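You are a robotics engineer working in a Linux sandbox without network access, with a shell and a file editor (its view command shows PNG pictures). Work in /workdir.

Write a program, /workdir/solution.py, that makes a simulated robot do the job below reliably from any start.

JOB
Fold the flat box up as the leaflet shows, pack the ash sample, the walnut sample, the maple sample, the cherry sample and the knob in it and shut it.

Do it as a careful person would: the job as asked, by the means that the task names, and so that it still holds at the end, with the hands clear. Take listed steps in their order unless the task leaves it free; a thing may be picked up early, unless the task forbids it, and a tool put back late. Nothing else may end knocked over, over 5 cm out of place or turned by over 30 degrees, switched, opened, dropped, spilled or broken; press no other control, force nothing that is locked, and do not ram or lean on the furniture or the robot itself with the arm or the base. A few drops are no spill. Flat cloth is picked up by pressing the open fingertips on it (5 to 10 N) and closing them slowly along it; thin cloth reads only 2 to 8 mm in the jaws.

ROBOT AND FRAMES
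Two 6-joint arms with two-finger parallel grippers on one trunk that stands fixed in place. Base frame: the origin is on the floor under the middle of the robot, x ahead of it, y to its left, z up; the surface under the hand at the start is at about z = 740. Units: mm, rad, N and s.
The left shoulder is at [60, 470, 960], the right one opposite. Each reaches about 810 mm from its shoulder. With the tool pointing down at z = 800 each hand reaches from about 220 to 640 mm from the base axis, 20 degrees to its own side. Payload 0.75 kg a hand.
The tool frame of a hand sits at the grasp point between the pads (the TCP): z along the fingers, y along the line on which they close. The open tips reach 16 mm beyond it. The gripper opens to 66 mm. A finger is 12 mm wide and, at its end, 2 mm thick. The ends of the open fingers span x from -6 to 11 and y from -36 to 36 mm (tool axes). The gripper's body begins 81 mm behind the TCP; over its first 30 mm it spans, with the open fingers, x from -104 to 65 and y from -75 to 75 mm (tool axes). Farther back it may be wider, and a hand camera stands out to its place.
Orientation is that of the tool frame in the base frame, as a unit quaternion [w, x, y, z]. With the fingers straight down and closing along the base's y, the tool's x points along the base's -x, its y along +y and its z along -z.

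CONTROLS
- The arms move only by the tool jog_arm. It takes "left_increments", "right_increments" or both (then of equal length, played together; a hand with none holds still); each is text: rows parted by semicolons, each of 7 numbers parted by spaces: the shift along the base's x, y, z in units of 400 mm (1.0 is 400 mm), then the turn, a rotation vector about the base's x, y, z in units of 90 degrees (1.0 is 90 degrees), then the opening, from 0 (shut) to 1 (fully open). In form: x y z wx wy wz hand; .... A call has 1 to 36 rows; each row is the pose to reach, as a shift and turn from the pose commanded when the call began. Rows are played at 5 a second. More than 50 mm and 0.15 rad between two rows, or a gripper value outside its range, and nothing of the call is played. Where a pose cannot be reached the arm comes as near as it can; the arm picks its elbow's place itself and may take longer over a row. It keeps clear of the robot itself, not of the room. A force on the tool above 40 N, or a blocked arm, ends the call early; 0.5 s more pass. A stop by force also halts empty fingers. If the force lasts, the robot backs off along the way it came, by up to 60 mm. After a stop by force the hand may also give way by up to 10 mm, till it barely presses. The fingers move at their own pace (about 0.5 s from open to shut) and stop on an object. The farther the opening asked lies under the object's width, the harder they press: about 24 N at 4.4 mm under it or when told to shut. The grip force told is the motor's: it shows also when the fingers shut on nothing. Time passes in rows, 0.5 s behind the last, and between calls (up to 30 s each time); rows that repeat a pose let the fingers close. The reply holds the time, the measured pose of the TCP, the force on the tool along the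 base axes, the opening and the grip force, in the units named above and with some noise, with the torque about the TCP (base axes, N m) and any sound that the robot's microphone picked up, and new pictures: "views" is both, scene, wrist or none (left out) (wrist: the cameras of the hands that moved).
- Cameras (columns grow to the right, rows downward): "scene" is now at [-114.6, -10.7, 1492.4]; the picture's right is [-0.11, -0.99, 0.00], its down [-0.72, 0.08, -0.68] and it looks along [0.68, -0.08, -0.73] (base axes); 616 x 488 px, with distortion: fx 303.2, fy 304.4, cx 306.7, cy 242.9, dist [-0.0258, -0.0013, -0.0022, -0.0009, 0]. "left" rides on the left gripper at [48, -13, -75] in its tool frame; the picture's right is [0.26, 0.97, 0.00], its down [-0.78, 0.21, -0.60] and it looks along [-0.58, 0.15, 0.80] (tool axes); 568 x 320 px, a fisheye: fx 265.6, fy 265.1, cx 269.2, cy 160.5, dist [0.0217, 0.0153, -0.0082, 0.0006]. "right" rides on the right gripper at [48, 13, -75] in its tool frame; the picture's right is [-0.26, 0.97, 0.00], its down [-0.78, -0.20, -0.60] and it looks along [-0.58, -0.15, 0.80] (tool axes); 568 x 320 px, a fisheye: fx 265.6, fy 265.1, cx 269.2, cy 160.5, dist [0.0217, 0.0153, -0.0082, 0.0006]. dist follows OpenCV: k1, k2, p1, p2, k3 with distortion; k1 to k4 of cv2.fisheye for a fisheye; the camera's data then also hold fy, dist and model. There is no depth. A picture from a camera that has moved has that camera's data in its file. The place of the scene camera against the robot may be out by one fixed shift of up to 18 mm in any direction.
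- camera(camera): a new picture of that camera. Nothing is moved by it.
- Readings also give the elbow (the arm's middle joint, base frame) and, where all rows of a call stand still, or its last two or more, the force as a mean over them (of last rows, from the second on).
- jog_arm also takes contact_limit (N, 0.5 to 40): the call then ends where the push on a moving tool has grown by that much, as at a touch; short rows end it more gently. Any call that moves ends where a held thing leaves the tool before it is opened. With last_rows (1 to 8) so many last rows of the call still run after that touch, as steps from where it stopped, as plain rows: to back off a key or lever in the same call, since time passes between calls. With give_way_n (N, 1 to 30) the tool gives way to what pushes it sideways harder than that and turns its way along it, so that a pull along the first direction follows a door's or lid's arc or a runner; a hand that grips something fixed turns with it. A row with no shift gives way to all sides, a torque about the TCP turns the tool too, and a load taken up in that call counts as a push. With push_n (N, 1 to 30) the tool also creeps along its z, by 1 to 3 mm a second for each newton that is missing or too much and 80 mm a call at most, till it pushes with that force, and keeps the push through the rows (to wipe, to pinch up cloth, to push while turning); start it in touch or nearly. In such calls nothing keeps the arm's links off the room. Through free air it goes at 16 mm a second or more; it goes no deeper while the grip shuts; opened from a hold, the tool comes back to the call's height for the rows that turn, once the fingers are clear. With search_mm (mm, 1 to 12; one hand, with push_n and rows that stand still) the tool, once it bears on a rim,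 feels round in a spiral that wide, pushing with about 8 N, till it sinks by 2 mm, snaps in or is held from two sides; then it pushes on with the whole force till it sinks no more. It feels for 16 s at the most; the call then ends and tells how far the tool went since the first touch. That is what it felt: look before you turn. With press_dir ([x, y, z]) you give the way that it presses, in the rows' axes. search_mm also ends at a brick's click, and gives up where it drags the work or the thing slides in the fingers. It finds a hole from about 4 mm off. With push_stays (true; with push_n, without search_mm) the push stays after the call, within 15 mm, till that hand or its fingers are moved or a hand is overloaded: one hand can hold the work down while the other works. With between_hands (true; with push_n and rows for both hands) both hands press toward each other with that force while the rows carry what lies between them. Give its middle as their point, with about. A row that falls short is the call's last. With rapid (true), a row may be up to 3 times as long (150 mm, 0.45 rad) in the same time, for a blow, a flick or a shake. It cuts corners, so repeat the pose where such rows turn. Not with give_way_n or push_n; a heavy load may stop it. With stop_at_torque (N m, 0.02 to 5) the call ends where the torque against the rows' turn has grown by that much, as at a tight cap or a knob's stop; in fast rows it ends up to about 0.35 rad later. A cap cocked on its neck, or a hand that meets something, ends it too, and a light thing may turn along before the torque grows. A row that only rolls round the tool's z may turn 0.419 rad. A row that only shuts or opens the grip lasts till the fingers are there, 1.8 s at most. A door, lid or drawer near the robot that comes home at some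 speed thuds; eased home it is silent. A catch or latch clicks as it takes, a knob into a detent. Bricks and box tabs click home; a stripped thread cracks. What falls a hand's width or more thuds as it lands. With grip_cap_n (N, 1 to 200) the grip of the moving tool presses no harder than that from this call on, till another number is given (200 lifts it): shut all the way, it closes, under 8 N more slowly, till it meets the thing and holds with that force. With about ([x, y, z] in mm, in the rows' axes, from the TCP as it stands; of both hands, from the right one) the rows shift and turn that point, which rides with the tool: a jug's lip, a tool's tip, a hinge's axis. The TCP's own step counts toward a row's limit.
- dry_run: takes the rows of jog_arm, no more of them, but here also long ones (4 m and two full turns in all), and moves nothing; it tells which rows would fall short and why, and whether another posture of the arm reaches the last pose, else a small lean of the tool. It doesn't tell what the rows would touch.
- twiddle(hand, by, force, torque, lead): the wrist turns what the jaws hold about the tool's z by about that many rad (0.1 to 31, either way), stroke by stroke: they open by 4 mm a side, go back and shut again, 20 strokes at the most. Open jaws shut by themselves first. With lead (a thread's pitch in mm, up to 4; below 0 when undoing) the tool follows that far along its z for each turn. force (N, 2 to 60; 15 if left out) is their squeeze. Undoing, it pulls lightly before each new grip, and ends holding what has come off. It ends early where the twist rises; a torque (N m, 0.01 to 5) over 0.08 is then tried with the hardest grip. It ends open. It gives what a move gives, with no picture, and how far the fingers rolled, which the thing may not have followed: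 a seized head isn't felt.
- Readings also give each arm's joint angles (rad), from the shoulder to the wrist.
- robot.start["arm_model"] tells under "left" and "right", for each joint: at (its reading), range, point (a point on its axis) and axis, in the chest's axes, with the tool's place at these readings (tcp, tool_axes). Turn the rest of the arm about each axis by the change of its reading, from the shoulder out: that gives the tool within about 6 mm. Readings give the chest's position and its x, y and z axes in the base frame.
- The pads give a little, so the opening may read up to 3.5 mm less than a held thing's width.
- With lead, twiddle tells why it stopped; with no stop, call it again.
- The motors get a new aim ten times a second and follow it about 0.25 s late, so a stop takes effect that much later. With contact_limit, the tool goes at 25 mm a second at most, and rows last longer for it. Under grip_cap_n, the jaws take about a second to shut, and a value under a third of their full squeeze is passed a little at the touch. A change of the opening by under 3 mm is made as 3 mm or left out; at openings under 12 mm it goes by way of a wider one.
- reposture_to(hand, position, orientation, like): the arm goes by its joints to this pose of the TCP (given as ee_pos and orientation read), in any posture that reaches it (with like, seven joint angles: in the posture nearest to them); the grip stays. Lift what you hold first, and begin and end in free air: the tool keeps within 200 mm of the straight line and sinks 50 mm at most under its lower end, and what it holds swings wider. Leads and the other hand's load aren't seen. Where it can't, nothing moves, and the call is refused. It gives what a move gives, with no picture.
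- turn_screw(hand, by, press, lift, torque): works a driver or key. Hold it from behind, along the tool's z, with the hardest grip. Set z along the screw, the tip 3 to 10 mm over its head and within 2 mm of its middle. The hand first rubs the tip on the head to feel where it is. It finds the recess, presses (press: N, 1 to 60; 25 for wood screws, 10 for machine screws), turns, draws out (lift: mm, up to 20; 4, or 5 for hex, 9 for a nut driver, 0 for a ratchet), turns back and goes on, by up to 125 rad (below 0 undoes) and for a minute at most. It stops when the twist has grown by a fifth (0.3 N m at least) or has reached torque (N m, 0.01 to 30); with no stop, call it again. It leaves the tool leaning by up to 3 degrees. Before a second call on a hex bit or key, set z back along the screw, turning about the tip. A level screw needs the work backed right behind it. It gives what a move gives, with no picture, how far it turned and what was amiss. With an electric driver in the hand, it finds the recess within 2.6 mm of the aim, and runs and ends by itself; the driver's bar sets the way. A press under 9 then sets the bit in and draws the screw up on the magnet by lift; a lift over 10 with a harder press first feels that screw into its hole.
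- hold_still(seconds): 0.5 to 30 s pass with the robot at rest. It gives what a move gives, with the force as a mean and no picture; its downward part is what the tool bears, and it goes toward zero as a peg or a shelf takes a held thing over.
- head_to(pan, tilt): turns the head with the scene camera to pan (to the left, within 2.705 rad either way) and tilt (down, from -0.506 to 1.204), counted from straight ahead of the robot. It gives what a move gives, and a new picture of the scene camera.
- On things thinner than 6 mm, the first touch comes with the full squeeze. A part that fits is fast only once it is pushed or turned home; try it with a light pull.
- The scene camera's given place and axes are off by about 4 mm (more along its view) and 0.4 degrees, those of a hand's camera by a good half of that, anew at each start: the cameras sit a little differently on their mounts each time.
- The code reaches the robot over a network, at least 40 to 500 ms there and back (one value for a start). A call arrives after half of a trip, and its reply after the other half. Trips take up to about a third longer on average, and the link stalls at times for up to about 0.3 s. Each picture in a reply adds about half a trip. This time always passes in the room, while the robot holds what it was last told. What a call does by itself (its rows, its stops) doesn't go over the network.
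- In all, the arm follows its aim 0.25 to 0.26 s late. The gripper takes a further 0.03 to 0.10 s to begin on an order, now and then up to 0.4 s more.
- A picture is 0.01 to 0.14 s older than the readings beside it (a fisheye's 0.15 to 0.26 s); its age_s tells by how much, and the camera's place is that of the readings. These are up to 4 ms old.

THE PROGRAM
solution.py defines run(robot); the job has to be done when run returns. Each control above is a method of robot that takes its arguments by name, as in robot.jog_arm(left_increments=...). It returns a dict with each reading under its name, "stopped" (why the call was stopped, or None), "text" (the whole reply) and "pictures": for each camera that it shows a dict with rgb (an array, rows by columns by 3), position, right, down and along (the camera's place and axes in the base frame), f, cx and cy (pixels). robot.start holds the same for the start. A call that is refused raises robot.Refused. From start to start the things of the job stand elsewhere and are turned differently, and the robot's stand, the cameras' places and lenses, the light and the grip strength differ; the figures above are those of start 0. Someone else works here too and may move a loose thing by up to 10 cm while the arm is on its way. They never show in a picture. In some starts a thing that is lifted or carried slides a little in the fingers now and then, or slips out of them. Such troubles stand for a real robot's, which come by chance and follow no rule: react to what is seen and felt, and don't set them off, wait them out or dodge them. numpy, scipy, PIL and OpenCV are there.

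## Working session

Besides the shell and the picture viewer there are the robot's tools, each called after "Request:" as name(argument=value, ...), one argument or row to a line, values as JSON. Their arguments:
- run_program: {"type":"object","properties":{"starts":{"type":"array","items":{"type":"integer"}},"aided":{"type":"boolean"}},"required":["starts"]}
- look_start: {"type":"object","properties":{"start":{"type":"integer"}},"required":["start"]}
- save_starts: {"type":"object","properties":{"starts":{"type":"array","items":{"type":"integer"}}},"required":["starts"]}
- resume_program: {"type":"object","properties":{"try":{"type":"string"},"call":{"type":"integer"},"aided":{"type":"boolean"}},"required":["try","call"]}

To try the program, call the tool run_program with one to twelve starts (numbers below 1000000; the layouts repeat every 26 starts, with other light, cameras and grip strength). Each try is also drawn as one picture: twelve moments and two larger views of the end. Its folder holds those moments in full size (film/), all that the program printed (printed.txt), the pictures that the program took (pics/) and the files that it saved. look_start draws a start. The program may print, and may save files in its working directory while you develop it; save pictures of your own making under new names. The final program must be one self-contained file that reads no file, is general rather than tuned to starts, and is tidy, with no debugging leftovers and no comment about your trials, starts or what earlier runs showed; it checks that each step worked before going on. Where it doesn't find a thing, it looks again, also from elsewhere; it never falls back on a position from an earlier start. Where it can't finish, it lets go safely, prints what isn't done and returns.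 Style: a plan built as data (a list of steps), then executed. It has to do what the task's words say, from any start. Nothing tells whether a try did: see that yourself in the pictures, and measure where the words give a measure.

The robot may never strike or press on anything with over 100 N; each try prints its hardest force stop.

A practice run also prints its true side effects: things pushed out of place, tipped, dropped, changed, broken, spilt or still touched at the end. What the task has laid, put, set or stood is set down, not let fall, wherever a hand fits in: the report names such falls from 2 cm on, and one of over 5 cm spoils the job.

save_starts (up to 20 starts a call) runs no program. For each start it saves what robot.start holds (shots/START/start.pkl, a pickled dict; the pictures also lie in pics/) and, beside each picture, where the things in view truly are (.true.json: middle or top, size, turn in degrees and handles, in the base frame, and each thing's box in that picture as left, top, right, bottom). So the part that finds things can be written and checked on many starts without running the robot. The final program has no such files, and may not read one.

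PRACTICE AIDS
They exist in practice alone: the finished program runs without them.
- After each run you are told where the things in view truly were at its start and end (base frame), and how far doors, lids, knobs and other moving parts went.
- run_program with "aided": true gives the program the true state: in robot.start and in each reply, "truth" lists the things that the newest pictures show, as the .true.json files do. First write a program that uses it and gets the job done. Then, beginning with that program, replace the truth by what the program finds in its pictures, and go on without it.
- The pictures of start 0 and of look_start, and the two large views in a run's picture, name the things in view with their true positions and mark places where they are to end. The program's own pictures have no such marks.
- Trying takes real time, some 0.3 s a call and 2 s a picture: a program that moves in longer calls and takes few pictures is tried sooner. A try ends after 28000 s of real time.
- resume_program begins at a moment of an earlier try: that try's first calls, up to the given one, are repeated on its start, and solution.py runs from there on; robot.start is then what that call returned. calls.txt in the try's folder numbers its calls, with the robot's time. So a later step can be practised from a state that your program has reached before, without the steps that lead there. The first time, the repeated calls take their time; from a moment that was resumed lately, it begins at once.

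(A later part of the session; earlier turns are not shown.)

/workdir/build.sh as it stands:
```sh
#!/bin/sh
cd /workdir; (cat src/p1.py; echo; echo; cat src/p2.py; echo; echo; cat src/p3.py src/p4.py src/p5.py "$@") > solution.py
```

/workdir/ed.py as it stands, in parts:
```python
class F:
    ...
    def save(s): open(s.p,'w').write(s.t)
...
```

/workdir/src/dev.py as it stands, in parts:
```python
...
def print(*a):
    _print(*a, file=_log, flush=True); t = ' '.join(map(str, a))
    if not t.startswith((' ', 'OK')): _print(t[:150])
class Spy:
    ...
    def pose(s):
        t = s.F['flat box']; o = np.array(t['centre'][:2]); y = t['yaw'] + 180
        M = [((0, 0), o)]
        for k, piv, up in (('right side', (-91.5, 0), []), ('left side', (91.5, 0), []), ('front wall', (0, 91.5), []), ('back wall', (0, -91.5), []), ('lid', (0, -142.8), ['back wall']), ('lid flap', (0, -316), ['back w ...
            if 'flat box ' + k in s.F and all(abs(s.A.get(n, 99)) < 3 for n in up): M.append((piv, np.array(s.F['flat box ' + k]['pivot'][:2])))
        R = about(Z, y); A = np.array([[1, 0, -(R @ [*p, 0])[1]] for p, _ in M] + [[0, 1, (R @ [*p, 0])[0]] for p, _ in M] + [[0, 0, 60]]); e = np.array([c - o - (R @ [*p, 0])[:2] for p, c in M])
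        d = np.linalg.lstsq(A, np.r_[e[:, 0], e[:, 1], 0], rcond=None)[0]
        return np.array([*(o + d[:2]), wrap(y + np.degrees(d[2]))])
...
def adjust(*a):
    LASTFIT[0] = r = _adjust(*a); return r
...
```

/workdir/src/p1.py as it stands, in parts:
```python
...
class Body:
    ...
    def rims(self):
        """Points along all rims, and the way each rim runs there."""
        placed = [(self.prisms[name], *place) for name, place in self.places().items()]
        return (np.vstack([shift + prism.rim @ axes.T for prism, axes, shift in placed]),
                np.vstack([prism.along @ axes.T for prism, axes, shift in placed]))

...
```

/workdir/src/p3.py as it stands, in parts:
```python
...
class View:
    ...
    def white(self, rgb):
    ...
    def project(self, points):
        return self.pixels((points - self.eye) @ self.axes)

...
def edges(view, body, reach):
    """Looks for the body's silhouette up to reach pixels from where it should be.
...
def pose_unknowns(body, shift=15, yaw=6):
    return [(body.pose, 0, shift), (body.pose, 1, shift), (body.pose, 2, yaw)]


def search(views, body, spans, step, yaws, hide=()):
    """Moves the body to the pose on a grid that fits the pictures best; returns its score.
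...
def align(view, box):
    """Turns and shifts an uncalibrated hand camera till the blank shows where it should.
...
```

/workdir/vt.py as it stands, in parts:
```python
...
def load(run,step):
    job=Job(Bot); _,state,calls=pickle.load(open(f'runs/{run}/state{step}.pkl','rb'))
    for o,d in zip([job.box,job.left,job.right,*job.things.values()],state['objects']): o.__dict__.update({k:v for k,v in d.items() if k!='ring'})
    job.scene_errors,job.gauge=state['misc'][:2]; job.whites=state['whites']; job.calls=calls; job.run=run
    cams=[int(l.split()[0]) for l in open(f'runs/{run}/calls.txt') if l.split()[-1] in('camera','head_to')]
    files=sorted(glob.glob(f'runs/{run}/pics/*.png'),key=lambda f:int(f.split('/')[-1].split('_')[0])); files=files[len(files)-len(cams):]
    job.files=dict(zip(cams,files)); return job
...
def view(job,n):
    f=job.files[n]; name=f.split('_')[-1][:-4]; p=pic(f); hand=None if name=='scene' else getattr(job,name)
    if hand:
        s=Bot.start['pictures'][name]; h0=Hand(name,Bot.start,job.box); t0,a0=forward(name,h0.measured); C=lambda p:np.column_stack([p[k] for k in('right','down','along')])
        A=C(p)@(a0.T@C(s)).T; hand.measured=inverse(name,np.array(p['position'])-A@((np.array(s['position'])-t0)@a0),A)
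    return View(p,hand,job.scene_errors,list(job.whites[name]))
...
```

```bash
cd /workdir && cat src/p4.py
```

```text
# ---------------------------------------------------------------- moves that all steps use

THINGS = {f"{wood} sample": [(70, 48, 0, 18)] for wood in ("ash", "walnut", "maple", "cherry")}
THINGS["knob"] = [(24, 24, 0, 15), (33.5, 33.5, 15, 22)]
REST = {name: inverse(name, np.array([330, 330 * side, 916.0]), pointing(0))
        for name, side in SIDE.items()}
VANTAGES = [(350, 270), (430, 70), (350, -200)]     # places at which to take a closer look

Station = namedtuple("Station", "pose mover")
Hold = namedtuple("Hold", "hand point lean roll gap force")


def on_corner(point, axes):
    """Where a leaning fingertip's middle is when its lower corner is at the point."""
    return np.array(point, float) + Z * 6.5 * abs(axes[2, 0])


class Job:
    """The robot, and what it knows of the things on the table."""

    def __init__(self, robot):
        self.robot, self.box = robot, Box()
        self.things = {name: Thing(name, tiers) for name, tiers in THINGS.items()}
        self.rig = Rig(robot, self.box)
        self.left, self.right = self.rig.hands
        self.play = self.rig.play
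        self.scene_errors = np.zeros(6)
        self.whites = {name: [] for name in ("scene", *SIDE)}
        self.station = self.hold = None

    def view(self, hand=None):
        name = hand.name if hand else "scene"
        picture = self.robot.camera(camera=name)["pictures"][name]
        return View(picture, hand, self.scene_errors, self.whites[name])

    def look(self, *hands, bent=()):
        """Finds the box anew, from the scene camera and these hands' cameras. The angles of
        the creases that have just been bent may be far from what is expected."""
        box, views = self.box, [self.view(hand) for hand in (None, *hands)]
        for panel in bent:
            find_angle(views, box, panel)
        pose, shape = box.pose.copy(), dict(box.angles)
        angles = [(box.angles, name, 6 if name in bent else 3) for name in shape if shape[name]]
        for moved in (False, True):
            if moved:
                search(views[:1], box, around(box, 120), 8, box.pose[2] + np.arange(-40, 41, 5))
            agree, disagree = adjust(views, box, pose_unknowns(box) + angles, (16, 8, 4, 3))
            if agree.sum() > 40 + 2 * disagree.sum():
                return
            box.pose[:] = pose
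            box.angles.update(shape)
        raise Setback("the box is not to be seen")

    def peer(self, x, y):
        """Takes the nearer hand's camera high over a place on the table; returns that hand."""
        hand, place = self.left if y > 0 else self.right, np.array([x, y, TABLE])
        axes = pointing(heading(place - shoulder(hand.name)), -5)
        hand.sweep(inverse(hand.name, place + axes @ [80, 0, -230], axes), FULL_GAP)
        self.play(2)
        return hand

    def find_box(self):
        """Looks with the hands out of the way, and failing that from closer by."""
        self.withdraw()
        try:
            self.look()
        except Setback:
            self.look(self.peer(*min(VANTAGES, key=lambda place: norm(place - self.box.pose[:2]))))
            self.withdraw()

    def in_place(self, margin=1.0):
        """Whether the box is near enough to its station."""
        off = self.box.pose - self.station.pose
        return norm(off[:2]) < 7 * margin and abs(off[2]) < 2.5 * margin

    def hover(self, hand, point, axes, gap, finger=0, height=70):
        """Brings a hand over a point of the box, and makes sure that the box is still there."""
        before = self.box.at(*point)
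        hand.swing(point + Z * height, axes, gap, finger)
        self.play(settle=True)
        self.look(hand)
        if norm(self.box.at(*point) - before) > 20:
            raise Setback("the box has moved")

    def descend(self, hand, point, axes=None, finger=0, **options):
        """Down to 4 mm over a point in stages, so that the arm's sag is taken out."""
        for height, step in ((12, 20), (4, 4)):
            hand.line(point + Z * height, axes, finger=finger, step=step)
            self.play(settle=True, **options)

    def push(self, hand, point, force, **how):
        """Queues a move with a force, against which the other hand braces the box."""
        holder = getattr(self, self.hold.hand)
        hand.line(point, force=force, **how)
        holder.line(force=-force * [1, 1, 0] - Z * self.hold.force,
                    rows=len(hand.rows) - len(holder.rows))

    def press(self, hand, point, axes, gap, force):
        point = on_corner(point, axes)
        self.descend(hand, point, axes)
        hand.line(point, gap=gap, step=2)
        hand.line(force=-Z * force, rows=3)
        self.play()
        if abs(hand.now()[2] - point[2]) > 8:
            raise Setback(f"the {hand.name} hand does not bear on the {hand.body.name}")

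    def ease(self, hand):
        """Takes the force off the fingertips where they are."""
        hand.line(np.r_[hand.now()[:2], hand.aim()[0][2]], force=NO_FORCE, rows=2)

    def slide(self, hands, pose, force):
        """Drags the body on which the hands press to a pose."""
        grips = [(hand, np.r_[hand.now()[:2], hand.aim()[0][2]], hand.aim()[1]) for hand in hands]
        hands[0].body.pose[:] = pose
        rows = max(norm(point - hand.aim()[0]) for hand, point, _ in grips) / 10
        for hand, point, axes in grips:
            hand.line(force=(0.4 * unit(point - hand.aim()[0]) - Z) * force, rows=2)
            hand.line(point, axes, step=12, rows=max(rows, 2))
        self.play()
        for _ in range(4):
            if any(norm((hand.now() - point)[:2]) > 2.5 for hand, point, _ in grips):
                for hand in hands:
                    hand.line(force=np.r_[hand.push()[:2], -force], rows=2)
                self.play()
        for hand in hands:
            self.ease(hand)
            hand.by(Z * 70, step=15)
        self.play()

    def withdraw(self, *hands):
        """The hands rise and go to their sides of the table; one that holds the box goes last."""
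        holder = self.hold and self.hold.hand
        for hand in sorted(hands or self.rig.hands, key=lambda hand: hand.name == holder):
            hand.body = self.box
            if hand.name == holder:
                self.ease(hand)
                self.hold = None
            if norm(hand.q - REST[hand.name]) > 0.01:
                hand.by(Z * max(0, 95 - hand.aim()[0][2]), force=NO_FORCE, step=15)
                hand.sweep(REST[hand.name], FULL_GAP)
                self.play(settle=True, grip_cap_n=200)

    def recover(self):
        """Lets go, backs both hands out of whatever they were doing, and starts them afresh."""
        holder = self.hold and self.hold.hand
        self.station = self.hold = None
        for hand in self.rig.hands:
            hand.rows, hand.body = [], self.box
        for hand in sorted(self.rig.hands, key=lambda hand: hand.name == holder):
            hand.q, hand.gap, hand.force = hand.measured, hand.width, NO_FORCE
            hand.line(gap=min(hand.width + 14, FULL_GAP), rows=4)
            try:
                hand.by(-hand.aim()[1][:, 2] * 50, step=8)
                hand.by(Z * 50, step=12)
            except Setback:
                pass
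            self.play(grip_cap_n=200)
        self.withdraw()
        self.rig.home()
        self.withdraw()

    def prepare(self, station, hold):
        """Sees that the box is at its station, held as the next step needs it."""
        if station is None or (station, hold) == (self.station, self.hold) and self.in_place(2):
            return
        margin = 2 if station == self.station else 1
        self.station = station
        self.find_box()
        for attempt in range(5):
            if self.in_place(margin + attempt / 4):
                break
            station.mover(self, station.pose)
            self.find_box()
        else:
            raise Setback("the box does not stay where it is put")
        if hold:
            hand = getattr(self, hold.hand)
            axes = leaning(X, Y * SIDE[hold.hand], hold.lean, 0, hold.roll)
            self.hover(hand, np.array(hold.point), axes, hold.gap)
            self.hold = hold
            self.press(hand, hold.point, axes, hold.gap, hold.force)

    def expect(self, panel, least, most=130):
        angle = self.box.angles[panel]
        if not least <= angle <= most:
            raise Setback(f"the {panel} stands at {angle:.0f} degrees")


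def touching(hand, *points):
    """The most upright orientation in which a hand reaches the farthest of some points, or None."""
    root = hand.body.local(shoulder(hand.name))
    point = max(points, key=lambda point: norm(point - root))
    choices = [pointing(heading(point - root), tilt) for tilt in range(0, 53, 2)]
    return next((axes for axes in choices if hand.reaches(point, axes)), None)


def drag(job, pose):
    """Slides the blank under the fingertips. It takes both hands to turn it truly, but the
    right one may have to bring it within reach of the left first."""
    grips = [(job.right, np.array([0, -60, 3.0]), leaning(X, Y, 0, 0, -1), FULL_GAP)]
    if norm(job.box.pose[:2] - pose[:2]) < 100:
        grips = [(hand, point, touching(hand, point), 10) for hand, point in
                 ((job.right, np.array([0, -170, 3.0])), (job.left, np.array([0, 115, 3.0])))]
    for hand, point, axes, gap in grips:
        if axes is None:
            raise Setback("the blank is out of reach")
        job.hover(hand, point, axes, gap)
        job.press(hand, point, axes, gap, 10)
    job.slide([grip[0] for grip in grips], pose, 10)


def tow(job, pose, hand, point, axes):
    """Slides the box by a standing wall."""
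    job.hover(hand, point, axes, 40)
    hand.line(point, axes, step=12)
    hand.line(gap=0, rows=3)
    job.play(2)
    job.box.pose[:] = pose
    hand.line(point, axes, step=10)
    job.play(settle=True)
    hand.line(rows=2)
    hand.line(gap=33, rows=3)
    hand.by(Z * 65, step=15)
    job.play()


def tow_by_side(job, pose):
    tow(job, pose, job.right, np.array([-92.5, -10, 30]), leaning(X, -Y, 15, 0, -1))


def tow_by_front(job, pose):
    tow(job, pose, job.left, np.array([0, 88, 25.0]), leaning(Y, X, 0))


# ---------------------------------------------------------------- calibrating

def viewpoints(hand, random):
    """Varied joint angles, each safe to go to from the last, at which the hand sees the blank."""
    for _ in range(20000):
        target = np.array([random.uniform(-90, 90), random.uniform(-260, 140), 0])
        azimuth = heading(target - hand.body.local(shoulder(hand.name))) + random.uniform(-70, 70)
        axes = pointing(azimuth, random.uniform(-15, 50), random.uniform(-170, 170))
        sight = axes @ unit(np.array([-0.35, 0, 0.9]))
        point = target - sight * random.uniform(150, 320) - axes @ [45, 0, -91]
        if sight[2] > -0.6 or not hand.reaches(point, axes):
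            continue
        q = hand.solve(point, axes)
        if abs(q[3]) < 1.6 and np.abs(q - hand.q).max() < 2.2:
            x, y, z = np.vstack([hand.outline(a, FULL_GAP)[0] for a in np.linspace(q, hand.q, 8)[:-1]]).T
            if x.min() > 200 and x.max() < 620 and z.min() > TABLE + 55:
                yield q


def find_blank(job):
    view, box = job.view(), job.box
    search([view], box, [(250, 630), (-450, 80)], 14, np.arange(-72, 73, 6))
    agree, disagree = adjust([view], box, pose_unknowns(box, 30, 10), (16, 8, 4, 3))
    if agree[0] < 100 + 2 * disagree[0]:
        raise Setback("the blank is not to be seen")
    return view


def calibrate(job):
    """Finds the errors of both arms and all cameras from many looks at the blank's outline."""
    box, random = job.box, np.random.default_rng(job.rig.calls)
    job.rig.home()
    job.rig.take(job.robot.head_to(pan=random.uniform(-0.1, 0.1), tilt=0.7))
    views = [find_blank(job)]
    for hand, other in (job.rig.hands[::-1], job.rig.hands):
        other.sweep(inverse(other.name, np.array([330, 520 * SIDE[other.name], 1050]), pointing(0)), FULL_GAP)
        job.play()
        good = []
        for _, q in zip(range(14), viewpoints(hand, random)):
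            hand.sweep(q, FULL_GAP)
            job.play(3)
            view = job.view(hand)
            good += [view] * int(align(view, box))
            if len(good) == 8:
                break
        else:
            raise Setback(f"the {hand.name} hand's camera does not find the blank")
        views += good
        hand.sweep(inverse(hand.name, np.array([330, 330 * SIDE[hand.name], 1050]), pointing(0)), FULL_GAP)
        job.play()
    job.withdraw()
    before = box.pose.copy()
    find_blank(job)
    if norm(box.pose - before) > 3:
        raise Setback("the blank has moved")
    unknowns = [(job.scene_errors, *doubt) for doubt in enumerate(SCENE_DOUBT)]
    unknowns += [(hand.errors, *doubt) for hand in job.rig.hands for doubt in enumerate(ARM_DOUBT)]
    agree, disagree = adjust(views, box, pose_unknowns(box, 30, 5) + unknowns, (6, 8, 4, 3))
    if agree.sum() < 4 * disagree.sum():
        raise Setback("the cameras do not agree")


# ---------------------------------------------------------------- the samples and the knob

FREE_TABLE = [(270, 640), (-330, 335)]                          # where they may lie: x and y
SLOTS = [(x, 305, -90) for x in (325, 397, 469, 541, 613)]      # where they wait
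PLACES = [(-42, -45), (42, -45), (-42, 35), (42, 35), (0, -5)]  # where they go in the box
HEADROOM = 45                                                   # under the shut lid


def still_there(job, view, thing):
    known = thing.pose.copy()
    score = search([view], thing, around(thing, 6), 3, known[2:], [job.box])
    thing.pose[:] = known
    return score > 0.4


def find_things(job):
    """Finds all things that are not packed: first where they were, else anywhere."""
    job.find_box()
    things = [thing for thing in job.things.values() if not thing.packed]
    view = scene = job.view()
    found = [thing for thing in things if thing.seen and still_there(job, scene, thing)]
    for vantage in (None, *VANTAGES):
        if vantage:
            view = job.view(job.peer(*vantage))
            job.withdraw()
        for thing in things:
            yaws = [0] if thing.round else np.arange(-90, 90, 15)
            if thing not in found and search([view], thing, FREE_TABLE, 6, yaws, [job.box] + found) > 0.58:
                found.append(thing)
        if len(found) == len(things):
            break
    for thing in set(things) - set(found):
        if not thing.lost_over_box:
            raise Setback(f"the {thing.name} is not to be seen")
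        print(f"The {thing.name} slipped over the box and is not on the table: counted as packed.")
        thing.packed = True
    if not any(thing.seen for thing in things):
        tell_woods_apart(scene, [thing for thing in things if not thing.round])
    for thing in found:
        thing.seen = True


def tell_woods_apart(view, samples):
    """Walnut is the darkest; of the others cherry has the deepest colour and maple the palest."""
    woods = []
    for sample in samples:
        pixels = np.rint(view.project(sample.surface())).astype(int)
        colours = view.rgb[pixels[:, 1], pixels[:, 0]]
        red, _, blue = np.median(colours[np.argsort(colours[:, 2])[:len(colours) // 2]], axis=0)
        woods.append((red, blue / red, sample.pose.copy()))
    walnut, *others = sorted(woods, key=lambda wood: wood[0])
    cherry, ash, maple = sorted(others, key=lambda wood: wood[1])
    for sample, wood in zip(samples, (ash, walnut, maple, cherry)):
        sample.pose[:] = wood[2]


def grip_point(thing):
    return Z * (12 if thing.round else 7)


def choose_grip(job, thing, most_tilt):
    """Turns the thing's axes so that the left hand can point along them, and returns the most
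    upright orientation that it reaches with its fingers clear of everything else."""
    hand, point, yaw = job.left, grip_point(thing), thing.pose[2]
    hand.body = thing
    radial = heading(thing.at(0, 0) - shoulder("left"))
    others = np.vstack([body.rims()[0] for body in (job.box, *job.things.values())
                        if body is not thing])
    yaws = radial + np.array([0, -30, 30, -60, 60, -90]) if thing.round else [
        radial + wrap(yaw - radial, 180)]
    for tilt in range(0, most_tilt + 1, 5):
        for thing.pose[2] in yaws:
            axes = pointing(0, tilt)
            if hand.reaches(point, axes):
                gripper = hand.outline(hand.solve(point, axes), thing.width + 18)[0]
                if cKDTree(gripper).query(others)[0].min() > 3:
                    return axes
    thing.pose[2] = yaw
    return None


def sight(job, hand, point, axes, gap):
    """Brings a hand over its thing and measures the thing's pose from there."""
    thing = hand.body
    hand.swing(point + Z * 70 + axes[:, 0] * 25, axes, gap)
    job.play(2, settle=True)
    views, yaw = [job.view(hand)], thing.pose[2]
    yaws = yaw + (np.zeros(1) if thing.round else np.arange(-90, 90, 6))
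    if search(views, thing, around(thing, 24), 3, yaws, [job.box]) < 0.45:
        raise Setback(f"the {thing.name} has moved")
    adjust(views, thing, pose_unknowns(thing, 4, 0.01 if thing.round else 5), (10, 6, 4))
    if abs(thing.pose[2] - yaw) > 25:
        raise Setback(f"the {thing.name} lies otherwise than it seemed")


def take(job, thing, axes):
    """Grips a thing with the left hand; returns where on it the fingertips have come to be."""
    hand, point = job.left, grip_point(thing)
    sight(job, hand, point, axes, thing.width + 18)
    for height in (thing.height + 14, thing.height):
        hand.line(point + Z * height, axes, step=12)
        job.play(settle=True)
    hand.line(point + Z * 3, step=6)
    job.play()
    if hand.now()[2] > point[2] + 9:
        raise Setback(f"the fingers do not get past the {thing.name}")
    hand.line(point, step=3)
    hand.line(gap=thing.width - 8, rows=3)
    hand.line(gap=12)
    job.play(2)
    check_grip(hand, thing)
    return hand.now() * [1, 0, 1]


def holds(hand, thing):
    return 14.5 < hand.width < thing.width + 4


def check_grip(hand, thing):
    if not holds(hand, thing):
        raise Setback(f"the {thing.name} is not in the fingers")


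def put(job, thing, grip, axes, pose, floor, lift):
    """Carries the thing in the left hand to a pose, lowers it till it bears, and lets go."""
    hand = job.left
    hand.by(Z * (grip[2] + lift - hand.aim()[0][2]), step=12)
    lift += thing.floor - floor
    thing.pose[:], thing.floor = pose, floor
    hand.line(grip + Z * lift, axes, step=20)
    job.play(settle=True, loaded=True)
    for height in [h for h in (42, 24, 17, 10, 4, -2) if h < lift]:
        check_grip(hand, thing)
        before = hand.now()[2] - grip[2]
        hand.line(grip + Z * height, step=9 if height > 20 else 4)
        job.play(settle=height > 20, loaded=True)
        reached = hand.now()[2] - grip[2]
        if reached > height + 9 or height < 17 and reached > before - 2.5:
            break
    if reached + thing.height > HEADROOM:
        thing.blocked += floor > TABLE
        raise Setback(f"something is in the way of the {thing.name}")
    hand.line(np.r_[hand.aim()[0][:2], hand.now()[2]], gap=hand.width - 6)
    hand.line(gap=hand.width + 6, rows=3)
    job.play()
    hand.by(Z * (lift + 10), step=15)
    job.play()


def move(job, thing, axes, pose, floor, lift):
    """Moves a thing to a pose; after a setback it goes back to where it lay."""
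    hand, grip = job.left, take(job, thing, axes)
    origin, sag = thing.pose.copy(), hand.sag.copy()
    try:
        put(job, thing, grip, axes, pose, floor, lift)
    except Setback:
        if holds(hand, thing):
            hand.rows, hand.q, hand.sag = [], hand.measured, sag
            put(job, thing, grip, axes, origin, TABLE, lift)
        raise
    finally:
        over_box = np.abs(job.box.local(thing.at(*hand.now()))[:2]).max() < 130
        thing.lost_over_box, thing.floor = floor > TABLE and over_box, TABLE


def pull(job, hand, thing, pose):
    """Slides a thing that cannot be gripped where it lies."""
    hand.body, point = thing, Z * thing.height
    for measured in (False, True):
        axes = touching(hand, point, point + thing.local(np.r_[pose[:2], TABLE]))
        if axes is None:
            raise Setback(f"the {thing.name} is out of reach")
        if not measured:
            sight(job, hand, point, axes, FULL_GAP)
    hand.line(point + Z * 30, axes, thing.width / 2, step=15)
    job.press(hand, point, axes, thing.width / 2, 10)
    job.slide([hand], pose, 10)


def free_slots(job, thing):
    others = [other for other in job.things.values() if other is not thing]
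    return [slot for slot in SLOTS
            if all(np.any(np.abs(other.pose - slot)[:2] > (58, 80)) for other in others)]


def set_aside(job):
    """Puts the samples and the knob in a row at the left end of the table."""
    for _ in range(2 * len(SLOTS) + 1):
        find_things(job)
        things = list(job.things.values())
        waiting = sorted((thing for thing in things if thing.pose[1] < SLOTS[0][1] - 20),
                         key=lambda thing: norm(thing.at(0, 0) - shoulder("left")))
        if not waiting:
            return
        for thing in waiting:
            free, axes = free_slots(job, thing), choose_grip(job, thing, 30)
            if free and axes is not None:
                move(job, thing, axes, free[0], TABLE, 36)
                break
        else:
            _, y, yaw = waiting[0].pose
            if y < 5:
                pull(job, job.right, waiting[0], (480, 20, yaw))
            else:
                pull(job, job.left, waiting[0], (520, 190, yaw - wrap(yaw + 30, 180) / 2))
    raise Setback("the table is not clear")


def pack(job, name, place):
    thing, box = job.things[name], job.box
    find_things(job)
    if thing.packed:
        return
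    if not job.in_place(2):
        raise Setback("the box has moved")
    axes = choose_grip(job, thing, 15)
    if axes is None:
        x, y, _ = min(free_slots(job, thing) or SLOTS, key=lambda slot: abs(slot[0] - thing.pose[0]))
        pull(job, job.left, thing, (x, y, thing.pose[2] - wrap(thing.pose[2] + 90, 180) / 2))
        raise Setback(f"the {name} could not be gripped where it lay")
    x, y, _ = box.at(*PLACES[(place + thing.blocked) % len(PLACES)])
    move(job, thing, axes, (x, y, box.pose[2] - (0 if thing.round else 90)), TABLE + 3, 68)
    thing.packed = True
```

```bash
cd /workdir && ls runs/068_start72/pics | head -40 | tr '\n' ' '; echo; head -c 1500 tv4.py; echo ------; head -c 1500 tv5.py; grep -c . runs/068_start72/printed.txt; grep -l "does not find the blank" runs/*/printed.txt
```

```text
000_left.json 000_left.png 000_right.json 000_right.png 000_scene.json 000_scene.png 003_scene.json 003_scene.png 004_scene.json 004_scene.png 008_right.json 008_right.png 011_right.json 011_right.png 013_right.json 013_right.png 016_right.json 016_right.png 018_right.json 018_right.png 021_right.json 021_right.png 023_right.json 023_right.png 026_right.json 026_right.png 028_right.json 028_right.png 031_right.json 031_right.png 033_right.json 033_right.png 036_right.json 036_right.png 038_right.json 038_right.png 041_right.json 041_right.png 055_scene.json 055_scene.png 
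"""scores of each thing near its true place in all start pictures"""
from vt import *
import sys
np.set_printoptions(precision=2)
R=[]
for d in sorted(glob.glob('shots/*/start.pkl')):
    st=pickle.load(open(d,'rb')); n=d.split('/')[1]; T={t['name']:t for t in json.load(open(f'shots/{n}/pics/000_scene.true.json'))['things']}
    w=[]; v=View(st['pictures']['scene'],None,np.zeros(6),w)
    for name in THINGS:
        if name not in T: continue
        th=Thing(name,THINGS[name]); t=T[name]; th.pose[:]=*t['centre'][:2],t['yaw']+90
        p=np.rint(v.project(np.vstack([th.surface(),th.at(0,0)+th.ring@th.axes.T]))).astype(int); c=v.rgb[p[:,1],p[:,0]]
        if ((c[:,0]<0.3)&(c[:,0]-c[:,2]<0.03)).mean()>0.03: continue
        s=search([v],th,around(th,24),3,[th.pose[2]]); p=np.rint(v.project(th.surface())).astype(int)
        R.append((name,round(float(s),2),n,w[0].round(),np.median(v.lens['rgb'][p[:,1],p[:,0]],axis=0)))
for name in THINGS:
    r=sorted([x for x in R if x[0]==name],key=lambda x:x[1]); print(name,len(r),'median',r[len(r)//2][1],[(x[2],x[1]) for x in r[:6]])
    if 'maple' in name:
        for x in r[:6]: print('    ',*x[1:])
------
"""first sights of run 064 against the truth; closer looks; box fits"""
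from vt import *
E=[];F=[];B=[]
for run in sorted(glob.glob('runs/064_*')):
    job=load(run[5:],0); T=truth(run); last=pickle.load(open(f'{run}/state1.pkl','rb'))[2] if '72' not in run else 240
    vs=[view(job,n) for n in job.files if job.calls<n<last and 'left' in job.files[n]]
    for name,th in job.things.items():
        t=T[name]; true=np.array([*(t['centre'][:2]+job.gauge[:2]),t['yaw']+90]); th.pose[:]=true
        c=[v for v in vs if norm(v.eye-th.at(0,0))<230 and v.inside(v.project(th.surface())).all()]; best=None
        for v in c:
            th.pose[:]=true+[4,-5,8]; s=search([v],th,around(th,24),3,th.pose[2]+(np.zeros(1) if th.round else np.arange(-90,90,6)),[job.box])
            if best is None or s>best[0]:
                a=adjust([v],th,pose_unknowns(th,4,0.01 if th.round else 5),(10,6,4)); best=(round(s,2),round(norm((th.pose-true)[:2]),1),0 if th.round else round(abs(th.pose[2]-true[2]),1),a[0][0])
        if best: E.append((name,*best))
    if run[-2:] in ('84','73'):
        job=load(run[5:],16); th=job.things['ash sample']; o=[t for t in job.things.values() if t is not th]
        F+=[round(float(search([view(job,n)],th,FREE_TABLE,6,np.arange(-90,90,15),[job.box]+o)),2) for n in [n for n in job.files if n>job.calls+24 and 'scene' not in job.files[n]][:9]]
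    if '72' not in run:
        for k in (3,7,10,15):
            job=load(run[5:],k); ns=[n for n in job.files if n<=job.calls1
runs/068_start72/printed.txt
```

```bash
cd /workdir && python3 -c "
from PIL import Image
import glob
fs=sorted(glob.glob('runs/068_start72/pics/*right.png'))[1:16]
im=Image.new('RGB',(400*4,225*4))
for i,f in enumerate(fs):
    im.paste(Image.open(f).resize((400,225)),(400*(i%4),225*(i//4)))
im.save('/tmp/m.png'); print(fs)
"
```

```text
['runs/068_start72/pics/008_right.png', 'runs/068_start72/pics/011_right.png', 'runs/068_start72/pics/013_right.png', 'runs/068_start72/pics/016_right.png', 'runs/068_start72/pics/018_right.png', 'runs/068_start72/pics/021_right.png', 'runs/068_start72/pics/023_right.png', 'runs/068_start72/pics/026_right.png', 'runs/068_start72/pics/028_right.png', 'runs/068_start72/pics/031_right.png', 'runs/068_start72/pics/033_right.png', 'runs/068_start72/pics/036_right.png', 'runs/068_start72/pics/038_right.png', 'runs/068_start72/pics/041_right.png', 'runs/068_start72/pics/060_right.png']
```

View /tmp/m.png

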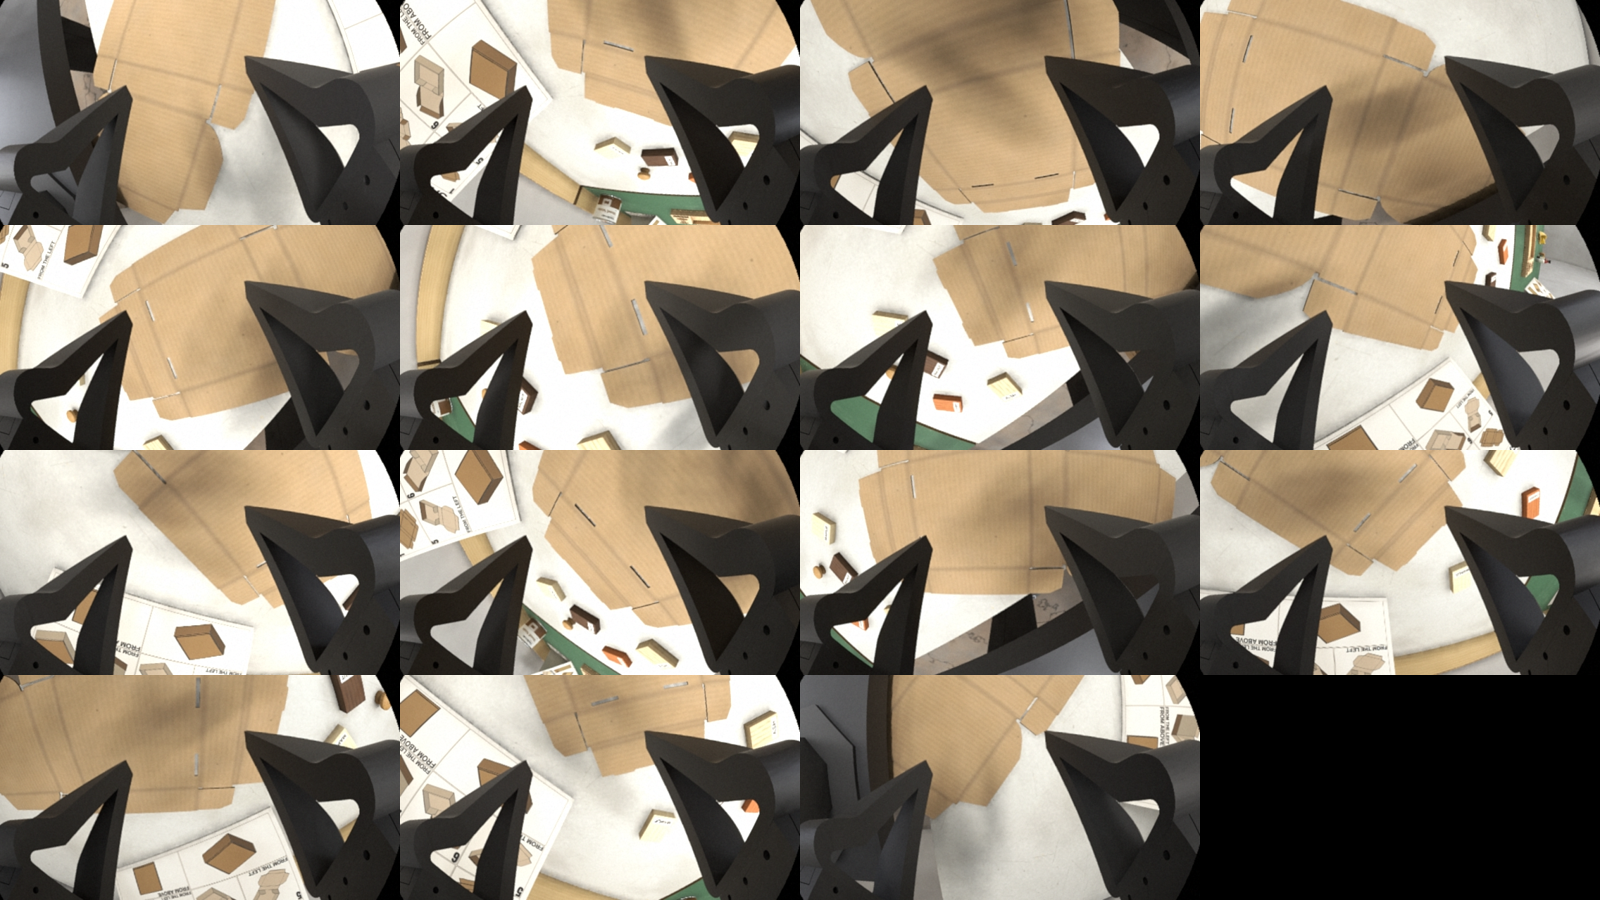

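```bash
cd /workdir && cat vt.py
```

```text
"""offline: rebuild a Job from a run's state and make Views from its saved pictures"""
import solution as S, pickle, json, glob, numpy as np, cv2, re
from solution import *
from PIL import Image
np.set_printoptions(precision=1,suppress=True,linewidth=200)
class Bot:
    Refused=Exception
    start=pickle.load(open('shots/0/start.pkl','rb'))
def load(run,step):
    job=Job(Bot); _,state,calls=pickle.load(open(f'runs/{run}/state{step}.pkl','rb'))
    for o,d in zip([job.box,job.left,job.right,*job.things.values()],state['objects']): o.__dict__.update({k:v for k,v in d.items() if k!='ring'})
    job.scene_errors,job.gauge=state['misc'][:2]; job.whites=state['whites']; job.calls=calls; job.run=run
    cams=[int(l.split()[0]) for l in open(f'runs/{run}/calls.txt') if l.split()[-1] in('camera','head_to')]
    files=sorted(glob.glob(f'runs/{run}/pics/*.png'),key=lambda f:int(f.split('/')[-1].split('_')[0])); files=files[len(files)-len(cams):]
    job.files=dict(zip(cams,files)); return job
def pic(f):
    d=json.load(open(f[:-3]+'json')); d['rgb']=np.array(Image.open(f).convert('RGB')); return d
def view(job,n):
    f=job.files[n]; name=f.split('_')[-1][:-4]; p=pic(f); hand=None if name=='scene' else getattr(job,name)
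    if hand:
        s=Bot.start['pictures'][name]; h0=Hand(name,Bot.start,job.box); t0,a0=forward(name,h0.measured); C=lambda p:np.column_stack([p[k] for k in('right','down','along')])
        A=C(p)@(a0.T@C(s)).T; hand.measured=inverse(name,np.array(p['position'])-A@((np.array(s['position'])-t0)@a0),A)
    return View(p,hand,job.scene_errors,list(job.whites[name]))
def truth(run):
    n=int(run.split('start')[1])%26; return {t['name']:t for t in json.load(open(glob.glob(f'shots/{n}/pics/*scene.true.json')[0]))['things']}
```

```bash
cd /workdir && ./build.sh && cat > tv6.py <<'E'
from vt import *
import sys
run=sys.argv[1]
job=load(run,0); print('final pose',job.box.pose, 'errors', job.right.errors.round(3))
final=job.box.pose.copy(); fe=job.right.errors.copy()
job.right.errors[:]=0; job.scene_errors[:]=0
ns=sorted(job.files); job.whites={k:[] for k in job.whites}
v=view(job,ns[1]); box=job.box
search([v], box, [(250, 630), (-450, 80)], 14, np.arange(-72, 73, 6))
print(adjust([v], box, pose_unknowns(box, 30, 10), (16, 8, 4, 3)), box.pose)
orig=S.adjust
def adj(*a,**k):
    r=orig(*a,**k); print('   ',r,end=' '); return r
S.adjust=adj
for n in [n for n in ns if 'right' in job.files[n]][:14]:
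    v=view(job,n); job.whites['right'].append(v.white(cv2.GaussianBlur(v.lens['rgb'].astype(np.float32),(0,0),0.7)))
    ok=align(v,box); print(n,ok,v.slack[:3],np.degrees(v.slack[3:]),job.whites['right'][-1])
E
python3 tv6.py 068_start72
```

```text
final pose [ 396.8 -220.6  -37.3] errors [ 0.   0.   0.  -0.1 -0.   0.  -2.3  0.7 -0.  -0.  -0.   0.  -1.3  1.7 -0.3  0.  -0.  -0. ]
(array([183]), array([3])) [ 396.9 -227.8  -36.9]
    (array([121]), array([4])) 7 True [ 3.2 -6.7 -6.1] [ 3.1 -1.7  0.7] [271.4 267.5 254.4]
    (array([56]), array([18])) 9 False [-1.6 -4.6 -3. ] [-0.1  0.1  3.4] [274.3 269.  254.5]
    (array([112]), array([9])) 11 True [2.8 3.1 0. ] [1.  0.8 3.5] [245.9 242.3 229.7]
    (array([71]), array([14])) 13 False [-2.5 -4.4  2. ] [-3.3 -0.5  2.2] [242.1 238.7 226.8]
    (array([101]), array([3])) 15 True [-3.7 -4.9  3. ] [-1.8  2.2  3.3] [274.  268.9 254.6]
    (array([65]), array([23])) 17 False [-0.6 -6.2  2. ] [-0.2  1.3  3.6] [271.2 267.2 254.8]
    (array([83]), array([29])) 19 False [-2.7 -0.7  1.2] [-2.9  0.1  0.9] [274.7 270.  254.8]
    (array([134]), array([23])) 21 True [7.5 2.7 2.1] [-1.2  1.7  2.8] [252.1 248.7 236.5]
    (array([81]), array([18])) 23 False [ 7.5  1.  -3.1] [1.4 0.9 2.6] [270.9 266.4 252.9]
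    (array([82]), array([1])) 25 True [-4.9 -4.1  0.8] [ 1.7 -0.9  2.9] [274.7 269.8 254.7]
    (array([79]), array([24])) 27 False [-4.1  4.6  3.8] [-1.8 -0.2  1.8] [270.5 266.3 252.1]
    (array([95]), array([30])) 29 False [-0.   4.4 -2.3] [1.6 2.3 3. ] [272.5 268.1 254.4]
    (array([95]), array([1])) 31 True [-0.1 -1.1 -4.9] [ 2.9 -0.5  1.1] [255.6 252.1 239.8]
    (array([65]), array([19])) 33 False [ 0.   2.3 -1.5] [0.7 2.4 2.3] [273.4 268.5 254.5]
```

```bash
cd /workdir && cat >> tv6.py <<'E'
    idx,px,nr,w=edges(v,box,3); im=v.lens['rgb'].copy(); P=v.project(box.rims()[0])
    for p in P: cv2.circle(im,tuple(np.rint(p).astype(int).tolist()),1,(255,0,0),-1)
    for i,p,nn in zip(idx,px,nr):
        m=abs((P[i]-p)@nn); cv2.circle(im,tuple(np.rint(p).astype(int).tolist()),2,(0,200,0) if m<1.2 else (0,0,255),-1)
    globals().setdefault('IM',[]).append(im) if not ok else None
if 'IM' in globals():
    IM=(IM+[IM[0]*0]*6)[:6]; Image.fromarray(np.vstack([np.hstack(IM[i:i+2]) for i in (0,2,4)])).save('/tmp/m.png')
E
python3 tv6.py 068_start72 >/dev/null; for r in runs/068_* ; do echo -n "$r "; awk '/^OK 0 /{exit} /^ *[0-9]+ r\[/{r++} /^ *[0-9]+ l\[/{l++} END{print r, l}' $r/log.txt; done
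```

```text
runs/068_start1000 13 11
runs/068_start1001 12 11
runs/068_start1002 14 14
runs/068_start1003 12 13
runs/068_start1004 14 11
runs/068_start1005 11 11
runs/068_start1006 14 12
runs/068_start1007 12 11
runs/068_start1008 16 11
runs/068_start1042 16 11
runs/068_start1055 12 13
runs/068_start72 32 15
```

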